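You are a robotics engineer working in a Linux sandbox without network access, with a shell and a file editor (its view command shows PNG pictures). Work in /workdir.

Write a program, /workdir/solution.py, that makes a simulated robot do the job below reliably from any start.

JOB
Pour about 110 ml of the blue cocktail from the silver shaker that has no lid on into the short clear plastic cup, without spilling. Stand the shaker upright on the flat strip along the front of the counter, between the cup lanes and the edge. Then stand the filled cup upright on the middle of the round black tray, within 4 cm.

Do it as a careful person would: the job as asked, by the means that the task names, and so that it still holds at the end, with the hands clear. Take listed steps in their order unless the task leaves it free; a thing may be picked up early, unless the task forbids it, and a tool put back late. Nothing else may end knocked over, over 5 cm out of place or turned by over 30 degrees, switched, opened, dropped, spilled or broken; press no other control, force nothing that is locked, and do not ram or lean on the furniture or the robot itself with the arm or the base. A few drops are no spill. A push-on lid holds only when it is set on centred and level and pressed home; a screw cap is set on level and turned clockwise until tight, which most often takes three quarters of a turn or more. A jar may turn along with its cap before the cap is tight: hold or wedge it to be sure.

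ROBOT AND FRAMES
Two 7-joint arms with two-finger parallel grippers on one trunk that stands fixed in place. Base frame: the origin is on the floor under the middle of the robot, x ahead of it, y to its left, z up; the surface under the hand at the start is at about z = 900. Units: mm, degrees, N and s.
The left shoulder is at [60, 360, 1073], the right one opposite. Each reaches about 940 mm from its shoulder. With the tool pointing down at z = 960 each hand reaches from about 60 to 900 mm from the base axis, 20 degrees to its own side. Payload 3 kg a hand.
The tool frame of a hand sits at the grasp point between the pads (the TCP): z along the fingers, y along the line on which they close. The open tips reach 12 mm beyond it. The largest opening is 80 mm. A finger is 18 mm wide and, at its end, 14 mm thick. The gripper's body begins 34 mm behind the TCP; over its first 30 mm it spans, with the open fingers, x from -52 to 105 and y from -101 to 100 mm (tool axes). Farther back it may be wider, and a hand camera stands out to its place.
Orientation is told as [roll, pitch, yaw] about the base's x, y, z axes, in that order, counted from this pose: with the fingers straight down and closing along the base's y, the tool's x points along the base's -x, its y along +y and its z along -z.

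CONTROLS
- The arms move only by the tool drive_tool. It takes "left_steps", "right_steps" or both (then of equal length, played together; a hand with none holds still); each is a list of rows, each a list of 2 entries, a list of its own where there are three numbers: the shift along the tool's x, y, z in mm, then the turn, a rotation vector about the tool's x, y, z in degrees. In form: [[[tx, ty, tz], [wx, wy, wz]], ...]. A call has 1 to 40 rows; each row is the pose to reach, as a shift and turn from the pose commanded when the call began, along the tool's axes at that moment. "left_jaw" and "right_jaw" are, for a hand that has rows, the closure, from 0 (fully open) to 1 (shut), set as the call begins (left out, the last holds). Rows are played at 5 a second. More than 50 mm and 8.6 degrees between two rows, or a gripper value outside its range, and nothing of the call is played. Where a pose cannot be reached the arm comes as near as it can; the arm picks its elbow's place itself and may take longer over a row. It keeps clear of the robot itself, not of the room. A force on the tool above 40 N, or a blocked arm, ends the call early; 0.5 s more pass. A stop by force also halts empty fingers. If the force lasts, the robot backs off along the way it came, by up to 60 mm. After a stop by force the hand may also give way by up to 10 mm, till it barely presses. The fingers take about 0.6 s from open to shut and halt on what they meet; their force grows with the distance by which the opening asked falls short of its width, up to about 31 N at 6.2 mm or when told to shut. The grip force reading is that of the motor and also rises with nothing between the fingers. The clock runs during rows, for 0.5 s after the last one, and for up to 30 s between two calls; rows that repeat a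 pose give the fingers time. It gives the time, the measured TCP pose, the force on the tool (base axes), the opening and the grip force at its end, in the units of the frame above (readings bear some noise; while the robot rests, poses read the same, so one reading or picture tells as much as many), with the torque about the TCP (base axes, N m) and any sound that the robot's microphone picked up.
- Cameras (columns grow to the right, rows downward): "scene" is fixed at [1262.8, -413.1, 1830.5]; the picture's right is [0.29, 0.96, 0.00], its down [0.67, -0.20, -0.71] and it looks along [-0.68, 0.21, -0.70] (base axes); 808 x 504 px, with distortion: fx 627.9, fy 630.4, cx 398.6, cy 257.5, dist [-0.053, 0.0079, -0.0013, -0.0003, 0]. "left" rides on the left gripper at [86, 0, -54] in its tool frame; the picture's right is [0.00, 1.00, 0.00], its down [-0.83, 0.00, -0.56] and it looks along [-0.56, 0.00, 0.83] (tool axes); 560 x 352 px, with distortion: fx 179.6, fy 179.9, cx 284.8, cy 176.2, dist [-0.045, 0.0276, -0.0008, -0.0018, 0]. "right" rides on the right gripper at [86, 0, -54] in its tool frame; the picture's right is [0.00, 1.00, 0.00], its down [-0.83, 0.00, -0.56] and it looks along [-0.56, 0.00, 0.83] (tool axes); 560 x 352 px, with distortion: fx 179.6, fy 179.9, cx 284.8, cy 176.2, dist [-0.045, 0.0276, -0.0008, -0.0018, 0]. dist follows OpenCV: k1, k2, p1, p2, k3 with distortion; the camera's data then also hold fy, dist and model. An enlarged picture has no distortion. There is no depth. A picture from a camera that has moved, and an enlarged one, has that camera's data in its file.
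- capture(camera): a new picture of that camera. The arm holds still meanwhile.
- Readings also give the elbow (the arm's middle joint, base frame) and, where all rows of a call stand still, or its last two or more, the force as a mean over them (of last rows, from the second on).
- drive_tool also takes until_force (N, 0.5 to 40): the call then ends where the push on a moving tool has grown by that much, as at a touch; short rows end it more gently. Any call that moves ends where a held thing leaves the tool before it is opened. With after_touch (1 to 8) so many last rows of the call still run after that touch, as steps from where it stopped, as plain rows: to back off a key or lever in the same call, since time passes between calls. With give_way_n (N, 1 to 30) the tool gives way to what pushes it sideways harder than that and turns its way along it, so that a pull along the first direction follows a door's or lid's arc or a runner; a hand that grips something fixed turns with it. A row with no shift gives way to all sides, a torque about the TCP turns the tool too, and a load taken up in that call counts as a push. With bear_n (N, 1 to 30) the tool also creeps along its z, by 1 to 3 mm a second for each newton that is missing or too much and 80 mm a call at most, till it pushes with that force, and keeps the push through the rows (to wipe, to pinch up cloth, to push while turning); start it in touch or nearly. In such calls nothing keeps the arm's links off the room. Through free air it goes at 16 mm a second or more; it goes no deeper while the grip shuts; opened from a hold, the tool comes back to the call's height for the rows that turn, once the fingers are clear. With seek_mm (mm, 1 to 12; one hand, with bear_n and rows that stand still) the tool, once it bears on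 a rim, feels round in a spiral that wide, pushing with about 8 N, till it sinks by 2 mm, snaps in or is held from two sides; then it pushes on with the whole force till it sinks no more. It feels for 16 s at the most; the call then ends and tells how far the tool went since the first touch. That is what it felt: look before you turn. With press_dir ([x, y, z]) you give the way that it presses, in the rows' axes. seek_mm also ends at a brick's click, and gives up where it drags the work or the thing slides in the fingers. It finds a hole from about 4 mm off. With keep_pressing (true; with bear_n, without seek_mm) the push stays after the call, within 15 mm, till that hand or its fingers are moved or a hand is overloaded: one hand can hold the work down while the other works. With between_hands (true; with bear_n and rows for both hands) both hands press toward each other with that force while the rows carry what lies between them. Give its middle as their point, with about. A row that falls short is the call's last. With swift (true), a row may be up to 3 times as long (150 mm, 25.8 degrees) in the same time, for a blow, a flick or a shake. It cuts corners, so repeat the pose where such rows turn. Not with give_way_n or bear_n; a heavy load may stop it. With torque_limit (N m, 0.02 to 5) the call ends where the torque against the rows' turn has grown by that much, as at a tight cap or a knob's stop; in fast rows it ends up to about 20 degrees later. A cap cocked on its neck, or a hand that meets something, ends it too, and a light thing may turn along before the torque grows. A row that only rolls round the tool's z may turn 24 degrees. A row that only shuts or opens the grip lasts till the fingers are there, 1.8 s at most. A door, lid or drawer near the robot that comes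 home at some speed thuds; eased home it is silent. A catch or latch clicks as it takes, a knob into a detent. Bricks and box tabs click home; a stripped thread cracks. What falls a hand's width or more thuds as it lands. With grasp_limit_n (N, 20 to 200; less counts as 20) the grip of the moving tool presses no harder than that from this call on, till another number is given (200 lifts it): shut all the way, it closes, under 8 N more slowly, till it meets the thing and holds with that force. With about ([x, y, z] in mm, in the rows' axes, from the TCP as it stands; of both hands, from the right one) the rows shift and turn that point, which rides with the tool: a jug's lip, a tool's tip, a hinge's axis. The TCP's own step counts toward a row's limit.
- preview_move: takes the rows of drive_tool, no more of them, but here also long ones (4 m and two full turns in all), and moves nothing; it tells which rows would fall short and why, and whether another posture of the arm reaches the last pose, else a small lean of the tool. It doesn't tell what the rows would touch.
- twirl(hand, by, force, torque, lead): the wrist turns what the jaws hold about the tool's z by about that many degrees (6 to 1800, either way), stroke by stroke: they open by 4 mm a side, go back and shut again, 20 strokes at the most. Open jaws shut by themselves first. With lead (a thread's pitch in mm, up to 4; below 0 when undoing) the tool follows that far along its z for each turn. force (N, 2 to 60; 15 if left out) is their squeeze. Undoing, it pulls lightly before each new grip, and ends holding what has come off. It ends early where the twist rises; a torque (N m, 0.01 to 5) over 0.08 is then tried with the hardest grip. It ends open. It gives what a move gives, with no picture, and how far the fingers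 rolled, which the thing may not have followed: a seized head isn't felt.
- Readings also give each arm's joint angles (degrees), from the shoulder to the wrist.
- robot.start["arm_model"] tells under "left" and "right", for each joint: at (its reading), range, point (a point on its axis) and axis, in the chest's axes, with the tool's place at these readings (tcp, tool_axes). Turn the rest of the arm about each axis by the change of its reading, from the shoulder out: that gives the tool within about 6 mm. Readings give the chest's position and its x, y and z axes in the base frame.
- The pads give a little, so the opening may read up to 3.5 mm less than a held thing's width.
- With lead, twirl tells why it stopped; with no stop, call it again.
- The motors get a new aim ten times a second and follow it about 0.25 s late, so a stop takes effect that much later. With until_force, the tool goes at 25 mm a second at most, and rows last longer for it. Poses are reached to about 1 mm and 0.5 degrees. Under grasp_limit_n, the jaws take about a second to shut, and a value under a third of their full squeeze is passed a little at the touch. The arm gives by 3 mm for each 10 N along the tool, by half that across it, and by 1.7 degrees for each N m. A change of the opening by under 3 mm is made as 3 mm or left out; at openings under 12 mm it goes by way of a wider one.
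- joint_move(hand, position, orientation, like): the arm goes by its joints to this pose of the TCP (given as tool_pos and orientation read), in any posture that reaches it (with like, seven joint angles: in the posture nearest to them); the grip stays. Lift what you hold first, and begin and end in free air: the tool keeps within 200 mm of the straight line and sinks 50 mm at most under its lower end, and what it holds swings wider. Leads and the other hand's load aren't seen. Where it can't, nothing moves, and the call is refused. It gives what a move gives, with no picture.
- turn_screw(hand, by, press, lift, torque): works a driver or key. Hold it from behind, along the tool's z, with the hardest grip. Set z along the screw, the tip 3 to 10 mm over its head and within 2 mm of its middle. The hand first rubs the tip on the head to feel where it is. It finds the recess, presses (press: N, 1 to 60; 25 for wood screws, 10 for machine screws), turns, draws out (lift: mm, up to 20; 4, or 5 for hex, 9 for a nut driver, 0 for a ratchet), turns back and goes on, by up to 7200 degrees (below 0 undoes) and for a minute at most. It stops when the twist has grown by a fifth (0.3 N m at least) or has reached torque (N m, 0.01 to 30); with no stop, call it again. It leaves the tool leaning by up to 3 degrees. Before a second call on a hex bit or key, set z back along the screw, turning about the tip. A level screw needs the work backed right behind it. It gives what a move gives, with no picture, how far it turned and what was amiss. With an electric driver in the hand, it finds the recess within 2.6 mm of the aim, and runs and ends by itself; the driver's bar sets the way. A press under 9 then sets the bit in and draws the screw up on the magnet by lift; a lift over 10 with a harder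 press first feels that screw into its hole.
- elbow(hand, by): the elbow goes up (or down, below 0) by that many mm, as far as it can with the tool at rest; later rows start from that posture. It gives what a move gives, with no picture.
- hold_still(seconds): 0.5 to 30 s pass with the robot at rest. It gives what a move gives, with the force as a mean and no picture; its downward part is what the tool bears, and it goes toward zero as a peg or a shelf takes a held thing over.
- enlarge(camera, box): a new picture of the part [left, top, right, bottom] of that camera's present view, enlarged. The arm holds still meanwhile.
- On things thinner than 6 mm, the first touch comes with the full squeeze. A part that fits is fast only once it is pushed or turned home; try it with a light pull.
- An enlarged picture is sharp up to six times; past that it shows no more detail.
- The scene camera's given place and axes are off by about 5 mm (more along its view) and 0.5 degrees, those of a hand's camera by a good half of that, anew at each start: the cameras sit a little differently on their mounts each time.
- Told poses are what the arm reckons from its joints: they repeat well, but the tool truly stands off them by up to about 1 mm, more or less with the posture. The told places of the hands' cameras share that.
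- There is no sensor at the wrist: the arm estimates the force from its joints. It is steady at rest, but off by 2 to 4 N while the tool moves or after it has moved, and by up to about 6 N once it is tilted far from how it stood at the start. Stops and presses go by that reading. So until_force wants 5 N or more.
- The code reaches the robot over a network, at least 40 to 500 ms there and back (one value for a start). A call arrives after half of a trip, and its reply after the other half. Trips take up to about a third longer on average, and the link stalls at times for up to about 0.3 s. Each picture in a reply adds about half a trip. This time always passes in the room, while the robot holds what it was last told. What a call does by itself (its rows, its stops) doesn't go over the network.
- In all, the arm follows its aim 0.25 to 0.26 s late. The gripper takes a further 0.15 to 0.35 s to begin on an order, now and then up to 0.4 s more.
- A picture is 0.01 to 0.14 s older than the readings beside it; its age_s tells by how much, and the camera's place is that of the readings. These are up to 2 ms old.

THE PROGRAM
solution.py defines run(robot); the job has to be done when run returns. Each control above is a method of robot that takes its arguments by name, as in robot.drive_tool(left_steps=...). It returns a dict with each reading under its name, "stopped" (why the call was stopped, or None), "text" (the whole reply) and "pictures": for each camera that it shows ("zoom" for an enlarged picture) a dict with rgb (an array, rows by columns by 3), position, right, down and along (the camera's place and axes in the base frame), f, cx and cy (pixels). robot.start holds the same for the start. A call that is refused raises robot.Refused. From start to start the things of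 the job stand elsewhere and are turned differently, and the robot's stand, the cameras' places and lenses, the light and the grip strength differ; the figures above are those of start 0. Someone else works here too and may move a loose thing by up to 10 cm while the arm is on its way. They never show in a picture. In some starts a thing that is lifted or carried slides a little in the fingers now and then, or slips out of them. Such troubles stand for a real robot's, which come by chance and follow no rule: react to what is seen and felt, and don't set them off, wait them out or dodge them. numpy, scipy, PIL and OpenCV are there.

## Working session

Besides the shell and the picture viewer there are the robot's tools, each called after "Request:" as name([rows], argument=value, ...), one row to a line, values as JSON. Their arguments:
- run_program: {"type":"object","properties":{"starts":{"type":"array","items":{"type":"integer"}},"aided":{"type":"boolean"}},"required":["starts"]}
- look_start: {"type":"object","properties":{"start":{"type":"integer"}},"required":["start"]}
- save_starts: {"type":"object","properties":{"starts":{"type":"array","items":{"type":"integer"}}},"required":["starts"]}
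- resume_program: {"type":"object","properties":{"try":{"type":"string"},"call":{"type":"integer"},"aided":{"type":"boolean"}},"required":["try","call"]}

Start 0 reads:
time_s: 0.0
left_tool_pos: [623.2, 186.4, 1264.7]
left_orientation: [0.0, -0.1, -0.1]
left_contact_force: [0.0, 0.0, 0.0]
left_wrist_torque: [0.0, 0.0, 0.0]
left_width: 80.1
left_grip_force: 0.1
left_joint angles: [12.1, 6.8, 5.5, 81.4, -0.7, 91.6, 17.5]
left_elbow: [175.0, 327.1, 1377.1]
right_tool_pos: [510.9, -171.7, 1253.0]
right_orientation: [0.0, 0.0, 0.0]
right_contact_force: [0.0, 0.0, 0.0]
right_wrist_torque: [0.0, 0.0, 0.0]
right_width: 80.1
right_grip_force: 0.0
right_joint angles: [13.6, -12.5, 7.9, 105.6, 1.7, 86.8, 21.2]
right_elbow: [68.0, -346.0, 1398.9]
chest position: [-0.0, 0.1, 1073.1]
chest axes: [[1.0, -0.0002, 0.0], [0.0002, 1.0, 0.0], [0.0, 0.0, 1.0]]
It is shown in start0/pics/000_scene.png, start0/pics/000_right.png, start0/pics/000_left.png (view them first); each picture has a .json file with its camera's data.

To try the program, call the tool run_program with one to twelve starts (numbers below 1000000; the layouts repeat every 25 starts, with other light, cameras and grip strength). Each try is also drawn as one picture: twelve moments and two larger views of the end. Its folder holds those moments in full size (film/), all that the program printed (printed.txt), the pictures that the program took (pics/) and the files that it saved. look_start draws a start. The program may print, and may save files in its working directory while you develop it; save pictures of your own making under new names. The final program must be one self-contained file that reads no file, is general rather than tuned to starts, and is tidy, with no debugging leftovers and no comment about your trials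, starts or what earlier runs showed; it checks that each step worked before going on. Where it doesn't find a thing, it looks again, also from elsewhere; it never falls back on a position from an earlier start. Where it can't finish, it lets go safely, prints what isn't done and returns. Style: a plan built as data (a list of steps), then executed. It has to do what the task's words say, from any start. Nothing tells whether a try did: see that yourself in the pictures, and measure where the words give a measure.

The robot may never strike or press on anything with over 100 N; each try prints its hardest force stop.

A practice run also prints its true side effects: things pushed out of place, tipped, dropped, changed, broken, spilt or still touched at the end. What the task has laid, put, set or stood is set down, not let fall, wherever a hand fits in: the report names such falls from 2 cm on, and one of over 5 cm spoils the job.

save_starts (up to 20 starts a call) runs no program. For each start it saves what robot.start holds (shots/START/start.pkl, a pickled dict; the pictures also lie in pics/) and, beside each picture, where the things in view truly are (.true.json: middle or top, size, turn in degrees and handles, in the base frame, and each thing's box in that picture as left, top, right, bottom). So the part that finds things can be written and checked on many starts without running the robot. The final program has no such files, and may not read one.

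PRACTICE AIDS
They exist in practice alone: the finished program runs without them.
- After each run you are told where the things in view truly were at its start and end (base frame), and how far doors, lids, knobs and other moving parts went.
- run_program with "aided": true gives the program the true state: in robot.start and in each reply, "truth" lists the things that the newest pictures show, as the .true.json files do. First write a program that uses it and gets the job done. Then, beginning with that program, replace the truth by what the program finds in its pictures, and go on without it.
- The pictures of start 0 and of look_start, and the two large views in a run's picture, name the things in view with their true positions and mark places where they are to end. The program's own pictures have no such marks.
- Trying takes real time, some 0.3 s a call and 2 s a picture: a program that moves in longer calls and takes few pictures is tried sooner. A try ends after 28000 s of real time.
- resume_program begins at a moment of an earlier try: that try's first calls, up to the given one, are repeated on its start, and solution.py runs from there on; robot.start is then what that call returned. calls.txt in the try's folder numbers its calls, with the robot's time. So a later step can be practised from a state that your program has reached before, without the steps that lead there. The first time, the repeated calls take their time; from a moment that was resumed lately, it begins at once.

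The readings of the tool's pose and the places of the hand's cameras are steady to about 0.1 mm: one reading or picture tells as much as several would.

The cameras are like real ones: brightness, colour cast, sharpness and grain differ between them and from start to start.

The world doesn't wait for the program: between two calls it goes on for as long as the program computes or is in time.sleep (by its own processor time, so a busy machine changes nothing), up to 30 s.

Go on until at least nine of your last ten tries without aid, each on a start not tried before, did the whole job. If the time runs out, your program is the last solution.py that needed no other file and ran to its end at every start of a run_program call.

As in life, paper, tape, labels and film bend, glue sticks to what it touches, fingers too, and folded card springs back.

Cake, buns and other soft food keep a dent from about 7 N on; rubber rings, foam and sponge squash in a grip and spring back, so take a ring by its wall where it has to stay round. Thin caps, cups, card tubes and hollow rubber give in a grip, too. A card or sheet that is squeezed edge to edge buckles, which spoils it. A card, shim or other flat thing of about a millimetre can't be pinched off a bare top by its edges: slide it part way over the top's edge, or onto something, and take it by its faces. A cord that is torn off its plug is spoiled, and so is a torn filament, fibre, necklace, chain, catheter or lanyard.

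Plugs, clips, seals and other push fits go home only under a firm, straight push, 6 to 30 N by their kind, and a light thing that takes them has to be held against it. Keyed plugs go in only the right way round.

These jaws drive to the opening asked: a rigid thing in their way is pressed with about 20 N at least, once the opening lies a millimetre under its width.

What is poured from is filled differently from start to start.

```bash
cd /workdir; ls -laR . | head -50; cat start0/pics/*.json; nproc; free -g; python3 -V; pip list 2>/dev/null
```

```text
.:
total 16
drwxr-xr-x  4 agent agent 4096 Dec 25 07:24 .
drwxr-xr-x 22 root  root  4096 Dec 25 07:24 ..
drwxr-xr-x  2 agent agent 4096 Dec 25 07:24 pics
drwxr-xr-x  3 agent agent 4096 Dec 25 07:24 start0

./pics:
total 8
drwxr-xr-x 2 agent agent 4096 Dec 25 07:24 .
drwxr-xr-x 4 agent agent 4096 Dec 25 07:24 ..

./start0:
total 12
drwxr-xr-x 3 agent agent 4096 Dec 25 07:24 .
drwxr-xr-x 4 agent agent 4096 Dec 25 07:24 ..
drwxr-xr-x 2 agent agent 4096 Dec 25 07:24 pics

./start0/pics:
total 1096
drwxr-xr-x 2 agent agent   4096 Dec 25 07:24 .
drwxr-xr-x 3 agent agent   4096 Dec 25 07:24 ..
-rw-r--r-- 1 agent agent    274 Jan  1  1970 000_left.json
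-rw-r--r-- 1 agent agent 291692 Jan  1  1970 000_left.png
-rw-r--r-- 1 agent agent    271 Jan  1  1970 000_right.json
-rw-r--r-- 1 agent agent 256990 Jan  1  1970 000_right.png
-rw-r--r-- 1 agent agent    271 Jan  1  1970 000_scene.json
-rw-r--r-- 1 agent agent 545657 Jan  1  1970 000_scene.png
{"position": [536.7, 186.7, 1318.9], "right": [0.0016, 1.0, -0.0003], "down": [0.8257, -0.0011, 0.5641], "along": [0.5641, -0.0011, -0.8257], "f": 179.6, "cx": 284.8, "cy": 176.2, "fy": 179.9, "dist": [-0.045, 0.0276, -0.0008, -0.0018, 0], "model": "radial", "age_s": 0.053}{"position": [425.2, -171.5, 1307.5], "right": [0.0002, 1.0, 0.0009], "down": [0.8272, -0.0006, 0.562], "along": [0.562, 0.0006, -0.8272], "f": 179.6, "cx": 284.8, "cy": 176.2, "fy": 179.9, "dist": [-0.045, 0.0276, -0.0008, -0.0018, 0], "model": "radial", "age_s": 0.024}{"position": [1262.8, -413.1, 1830.5], "right": [0.2918, 0.9565, 0.0], "down": [0.6696, -0.2043, -0.7141], "along": [-0.683, 0.2084, -0.7], "f": 627.9, "cx": 398.6, "cy": 257.5, "fy": 630.4, "dist": [-0.053, 0.0079, -0.0013, -0.0003, 0], "model": "radial", "age_s": 0.12}2
               total        used        free      shared  buff/cache   available
Mem:               3           0           3           0           0           3
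Swap:              0           0           0
Python 3.13.15
```

View /workdir/start0/pics/000_scene.png

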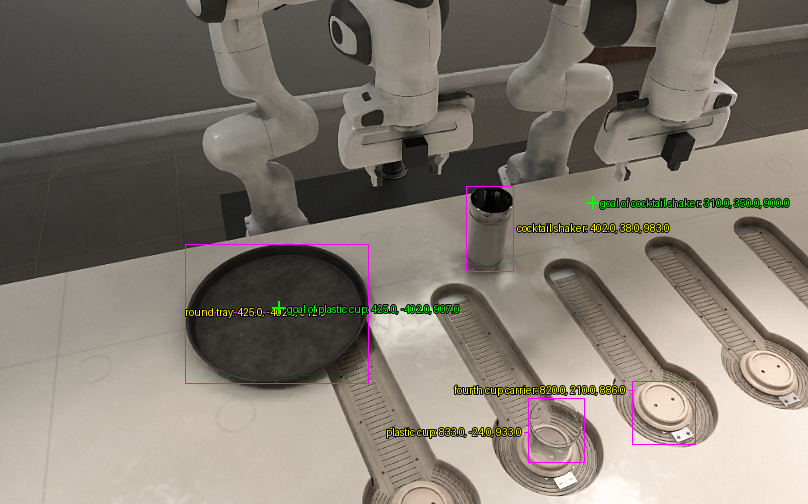

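View /workdir/start0/pics/000_right.png

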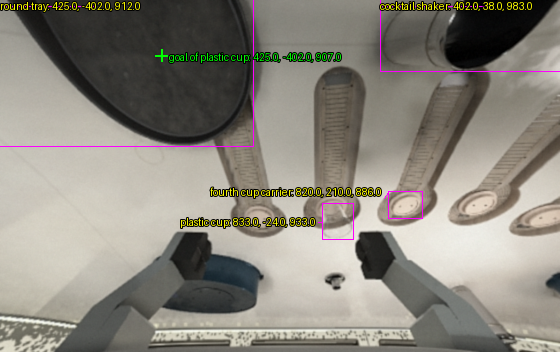

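View /workdir/start0/pics/000_left.png

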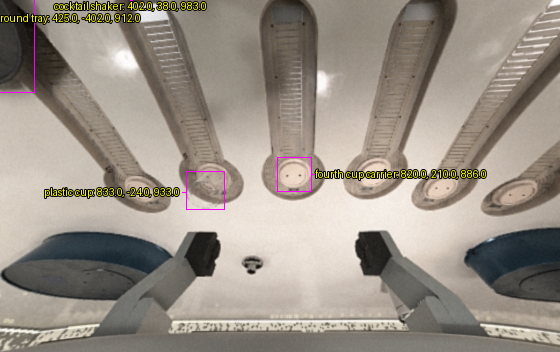

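Request:
save_starts(starts=[0,1,2,3,4,5,6,7,8,9,10,11,12,13,14,15,16,17,18,19])

```text
shots/0: start.pkl, pics/000_scene.true.json, pics/000_right.true.json, pics/000_left.true.json
shots/1: start.pkl, pics/000_scene.true.json, pics/000_right.true.json, pics/000_left.true.json
shots/2: start.pkl, pics/000_scene.true.json, pics/000_right.true.json, pics/000_left.true.json
shots/3: start.pkl, pics/000_scene.true.json, pics/000_right.true.json, pics/000_left.true.json
shots/4: start.pkl, pics/000_scene.true.json, pics/000_right.true.json, pics/000_left.true.json
shots/5: start.pkl, pics/000_scene.true.json, pics/000_right.true.json, pics/000_left.true.json
shots/6: start.pkl, pics/000_scene.true.json, pics/000_right.true.json, pics/000_left.true.json
shots/7: start.pkl, pics/000_scene.true.json, pics/000_right.true.json, pics/000_left.true.json
shots/8: start.pkl, pics/000_scene.true.json, pics/000_right.true.json, pics/000_left.true.json
shots/9: start.pkl, pics/000_scene.true.json, pics/000_right.true.json, pics/000_left.true.json
shots/10: start.pkl, pics/000_scene.true.json, pics/000_right.true.json, pics/000_left.true.json
shots/11: start.pkl, pics/000_scene.true.json, pics/000_right.true.json, pics/000_left.true.json
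shots/12: start.pkl, pics/000_scene.true.json, pics/000_right.true.json, pics/000_left.true.json
shots/13: start.pkl, pics/000_scene.true.json, pics/000_right.true.json, pics/000_left.true.json
shots/14: start.pkl, pics/000_scene.true.json, pics/000_right.true.json, pics/000_left.true.json
shots/15: start.pkl, pics/000_scene.true.json, pics/000_right.true.json, pics/000_left.true.json
shots/16: start.pkl, pics/000_scene.true.json, pics/000_right.true.json, pics/000_left.true.json
shots/17: start.pkl, pics/000_scene.true.json, pics/000_right.true.json, pics/000_left.true.json
shots/18: start.pkl, pics/000_scene.true.json, pics/000_right.true.json, pics/000_left.true.json
shots/19: start.pkl, pics/000_scene.true.json, pics/000_right.true.json, pics/000_left.true.json
```

```bash
cd /workdir; ls -R shots/0; cat shots/0/pics/*.true.json; python3 -c "
import pickle
s=pickle.load(open('shots/0/start.pkl','rb'))
for k,v in s.items():
    if k=='pictures':
        for c,p in v.items(): print(c,{a:(b if a!='rgb' else b.shape) for a,b in p.items()})
    else: print(k,v)
"; python3 -c "
import numpy,scipy,cv2,PIL;print(numpy.__version__,scipy.__version__,cv2.__version__,PIL.__version__)
import matplotlib"
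```

```text
shots/0:
pics
start.pkl

shots/0/pics:
000_left.json
000_left.png
000_left.true.json
000_right.json
000_right.png
000_right.true.json
000_scene.json
000_scene.png
000_scene.true.json
{"time_s": 0.0, "things": [{"name": "cocktail shaker", "centre": [402.0, 38.0, 983.0], "size": [84.0, 82.0, 165.0], "yaw": 32.0, "tilt": 0, "foot_top_z": [900.0, 1065.0], "box": [54, -124, 211, -15]}, {"name": "plastic cup", "centre": [833.0, -24.0, 933.0], "size": [82.0, 80.0, 75.0], "yaw": -90.0, "tilt": 0, "foot_top_z": [895.0, 970.0], "box": [186, 171, 224, 209]}, {"name": "counter front strip", "top": [310.0, 350.0, 900.0], "size": [1900.0, 240.0], "yaw": -90.0}, {"name": "round tray", "centre": [425.0, -402.0, 912.0], "size": [350.0, 350.0, 24.0], "yaw": 134.0, "tilt": 0, "foot_top_z": [900.0, 924.0], "box": [-618, -389, 34, 92]}, {"name": "fourth cup carrier", "centre": [820.0, 210.0, 886.0], "moves": "slides", "axis": [-1.0, -0.05, 0.0], "now": 0.0, "shut_open": [0.0, 319.0], "box": [277, 157, 311, 191]}]}{"time_s": 0.0, "things": [{"name": "cocktail shaker", "centre": [402.0, 38.0, 983.0], "size": [84.0, 82.0, 165.0], "yaw": 32.0, "tilt": 0, "foot_top_z": [900.0, 1065.0], "box": [380, -84, 596, 71]}, {"name": "plastic cup", "centre": [833.0, -24.0, 933.0], "size": [82.0, 80.0, 75.0], "yaw": -90.0, "tilt": 0, "foot_top_z": [895.0, 970.0], "box": [322, 203, 353, 239]}, {"name": "counter front strip", "top": [310.0, 350.0, 900.0], "size": [1900.0, 240.0], "yaw": -90.0}, {"name": "round tray", "centre": [425.0, -402.0, 912.0], "size": [350.0, 350.0, 24.0], "yaw": 134.0, "tilt": 0, "foot_top_z": [900.0, 924.0], "box": [-66, -165, 253, 146]}, {"name": "fourth cup carrier", "centre": [820.0, 210.0, 886.0], "moves": "slides", "axis": [-1.0, -0.05, 0.0], "now": 0.0, "shut_open":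 [0.0, 319.0], "box": [388, 191, 422, 218]}]}{"time_s": 0.0, "things": [{"name": "cocktail shaker", "centre": [402.0, 38.0, 983.0], "size": [84.0, 82.0, 165.0], "yaw": 32.0, "tilt": 0, "foot_top_z": [900.0, 1065.0], "box": [466, 186, 513, 271]}, {"name": "plastic cup", "centre": [833.0, -24.0, 933.0], "size": [82.0, 80.0, 75.0], "yaw": -90.0, "tilt": 0, "foot_top_z": [895.0, 970.0], "box": [528, 398, 584, 462]}, {"name": "counter front strip", "top": [310.0, 350.0, 900.0], "size": [1900.0, 240.0], "yaw": -90.0}, {"name": "round tray", "centre": [425.0, -402.0, 912.0], "size": [350.0, 350.0, 24.0], "yaw": 134.0, "tilt": 0, "foot_top_z": [900.0, 924.0], "box": [185, 244, 368, 383]}, {"name": "fourth cup carrier", "centre": [820.0, 210.0, 886.0], "moves": "slides", "axis": [-1.0, -0.05, 0.0], "now": 0.0, "shut_open": [0.0, 319.0], "box": [632, 381, 695, 444]}]}stopped None
text time_s: 0.0
left_tool_pos: [623.2, 186.4, 1264.7]
left_orientation: [0.0, -0.1, -0.1]
left_contact_force: [0.0, 0.0, 0.0]
left_wrist_torque: [0.0, 0.0, 0.0]
left_width: 80.1
left_grip_force: 0.1
left_joint angles: [12.1, 6.8, 5.5, 81.4, -0.7, 91.6, 17.5]
left_elbow: [175.0, 327.1, 1377.1]
right_tool_pos: [510.9, -171.7, 1253.0]
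right_orientation: [0.0, 0.0, 0.0]
right_contact_force: [0.0, 0.0, 0.0]
right_wrist_torque: [0.0, 0.0, 0.0]
right_width: 80.1
right_grip_force: 0.0
right_joint angles: [13.6, -12.5, 7.9, 105.6, 1.7, 86.8, 21.2]
right_elbow: [68.0, -346.0, 1398.9]
chest position: [-0.0, 0.1, 1073.1]
chest axes: [[1.0, -0.0002, 0.0], [0.0002, 1.0, 0.0], [0.0, 0.0, 1.0]]
time_s 0.0
left_tool_pos [623.2, 186.4, 1264.7]
left_orientation [0.0, -0.1, -0.1]
left_contact_force [0.0, 0.0, 0.0]
left_wrist_torque [0.0, 0.0, 0.0]
left_width 80.1
left_grip_force 0.1
left_joint angles [12.1, 6.8, 5.5, 81.4, -0.7, 91.6, 17.5]
left_elbow [175.0, 327.1, 1377.1]
right_tool_pos [510.9, -171.7, 1253.0]
right_orientation [0.0, 0.0, 0.0]
right_contact_force [0.0, 0.0, 0.0]
right_wrist_torque [0.0, 0.0, 0.0]
right_width 80.1
right_grip_force 0.0
right_joint angles [13.6, -12.5, 7.9, 105.6, 1.7, 86.8, 21.2]
right_elbow [68.0, -346.0, 1398.9]
chest position [-0.0, 0.1, 1073.1]
chest axes [[1.0, -0.0002, 0.0], [0.0002, 1.0, 0.0], [0.0, 0.0, 1.0]]
scene {'position': array([1262.8, -413.1, 1830.5]), 'right': array([0.2918, 0.9565, 0.    ]), 'down': array([ 0.6696, -0.2043, -0.7141]), 'along': array([-0.683 ,  0.2084, -0.7   ]), 'f': 627.9, 'cx': 398.6, 'cy': 257.5, 'fy': 630.4, 'dist': array([-0.053 ,  0.0079, -0.0013, -0.0003,  0.    ]), 'model': 'radial', 'age_s': 0.12, 'rgb': (504, 808, 3)}
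right {'position': array([ 425.2, -171.5, 1307.5]), 'right': array([2.e-04, 1.e+00, 9.e-04]), 'down': array([ 8.272e-01, -6.000e-04,  5.620e-01]), 'along': array([ 5.620e-01,  6.000e-04, -8.272e-01]), 'f': 179.6, 'cx': 284.8, 'cy': 176.2, 'fy': 179.9, 'dist': array([-0.045 ,  0.0276, -0.0008, -0.0018,  0.    ]), 'model': 'radial', 'age_s': 0.024, 'rgb': (352, 560, 3)}
left {'position': array([ 536.7,  186.7, 1318.9]), 'right': array([ 1.6e-03,  1.0e+00, -3.0e-04]), 'down': array([ 0.8257, -0.0011,  0.5641]), 'along': array([ 0.5641, -0.0011, -0.8257]), 'f': 179.6, 'cx': 284.8, 'cy': 176.2, 'fy': 179.9, 'dist': array([-0.045 ,  0.0276, -0.0008, -0.0018,  0.    ]), 'model': 'radial', 'age_s': 0.053, 'rgb': (352, 560, 3)}
arm_model {'left': {'at': [12.1, 6.84, 5.53, 81.42, -0.68, 91.64, 17.5], 'range': [[-164.0, 164.0], [-99.0, 99.0], [-164.0, 164.0], [6.0, 174.0], [-164.0, 164.0], [-33.0, 179.0], [-209.0, 119.0]], 'point': [[60.0, 360.0, 0.0], [60.0, 360.0, 0.0], [96.8, 352.1, 313.8], [174.9, 327.3, 304.0], [538.6, 213.1, 398.3], [538.6, 213.1, 398.3], [622.8, 186.5, 291.5]], 'axis': [[0.0, 0.0, -1.0], [0.2095, 0.9778, 0.0], [-0.1164, 0.025, -0.9929], [0.3021, 0.9532, -0.0115], [-0.9529, 0.3016, -0.031], [0.3017, 0.9534, 0.0004], [-0.0024, 0.0003, 1.0]], 'slides': [False, False, False, False, False, False, False], 'tcp': [623.0, 186.5, 191.5], 'tool_axes': [[-1.0, 0.0012, -0.0024], [0.0012, 1.0, -0.0003], [0.0024, -0.0003, -1.0]]}, 'right': {'at': [13.64, -12.52, 7.86, 105.65, 1.74, 86.75, 21.2], 'range': [[-164.0, 164.0], [-99.0, 99.0], [-164.0, 164.0], [6.0, 174.0], [-164.0, 164.0], [-33.0, 179.0], [-209.0, 119.0]], 'point': [[60.0, -360.0, 0.0], [60.0, -360.0, 0.0], [-6.6, -376.2, 308.5], [68.3, -346.4, 326.2], [429.2, -203.7, 386.8], [429.2, -203.7, 386.8], [511.2, -171.8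, 279.9]], 'axis': [[0.0, 0.0, 1.0], [-0.2357, 0.9718, 0.0], [-0.2107, -0.0511, 0.9762], [-0.3632, 0.9312, -0.0296], [0.9308, 0.3612, -0.0565], [-0.3618, 0.9323, 0.0006], [-0.0001, 0.0006, -1.0]], 'slides': [False, False, False, False, False, False, False], 'tcp': [511.2, -171.7, 179.9], 'tool_axes': [[-1.0, -0.0002, 0.0001], [-0.0002, 1.0, 0.0006], [-0.0001, 0.0006, -1.0]]}}
2.3.5 1.16.1 4.12.0 12.3.0Traceback (most recent call last):
  File "<string>", line 3, in <module>
    import matplotlib
ModuleNotFoundError: No module named 'matplotlib'
```

Request:
save_starts(starts=[20,21,22,23,24,25,26,27,28,29,30,31,32,33,34,35,36,37,38,39])

```text
shots/20: start.pkl, pics/000_scene.true.json, pics/000_right.true.json, pics/000_left.true.json
shots/21: start.pkl, pics/000_scene.true.json, pics/000_right.true.json, pics/000_left.true.json
shots/22: start.pkl, pics/000_scene.true.json, pics/000_right.true.json, pics/000_left.true.json
shots/23: start.pkl, pics/000_scene.true.json, pics/000_right.true.json, pics/000_left.true.json
shots/24: start.pkl, pics/000_scene.true.json, pics/000_right.true.json, pics/000_left.true.json
shots/25: start.pkl, pics/000_scene.true.json, pics/000_right.true.json, pics/000_left.true.json
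shots/26: start.pkl, pics/000_scene.true.json, pics/000_right.true.json, pics/000_left.true.json
shots/27: start.pkl, pics/000_scene.true.json, pics/000_right.true.json, pics/000_left.true.json
shots/28: start.pkl, pics/000_scene.true.json, pics/000_right.true.json, pics/000_left.true.json
shots/29: start.pkl, pics/000_scene.true.json, pics/000_right.true.json, pics/000_left.true.json
shots/30: start.pkl, pics/000_scene.true.json, pics/000_right.true.json, pics/000_left.true.json
shots/31: start.pkl, pics/000_scene.true.json, pics/000_right.true.json, pics/000_left.true.json
shots/32: start.pkl, pics/000_scene.true.json, pics/000_right.true.json, pics/000_left.true.json
shots/33: start.pkl, pics/000_scene.true.json, pics/000_right.true.json, pics/000_left.true.json
shots/34: start.pkl, pics/000_scene.true.json, pics/000_right.true.json, pics/000_left.true.json
shots/35: start.pkl, pics/000_scene.true.json, pics/000_right.true.json, pics/000_left.true.json
shots/36: start.pkl, pics/000_scene.true.json, pics/000_right.true.json, pics/000_left.true.json
shots/37: start.pkl, pics/000_scene.true.json, pics/000_right.true.json, pics/000_left.true.json
shots/38: start.pkl, pics/000_scene.true.json, pics/000_right.true.json, pics/000_left.true.json
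shots/39: start.pkl, pics/000_scene.true.json, pics/000_right.true.json, pics/000_left.true.json
```

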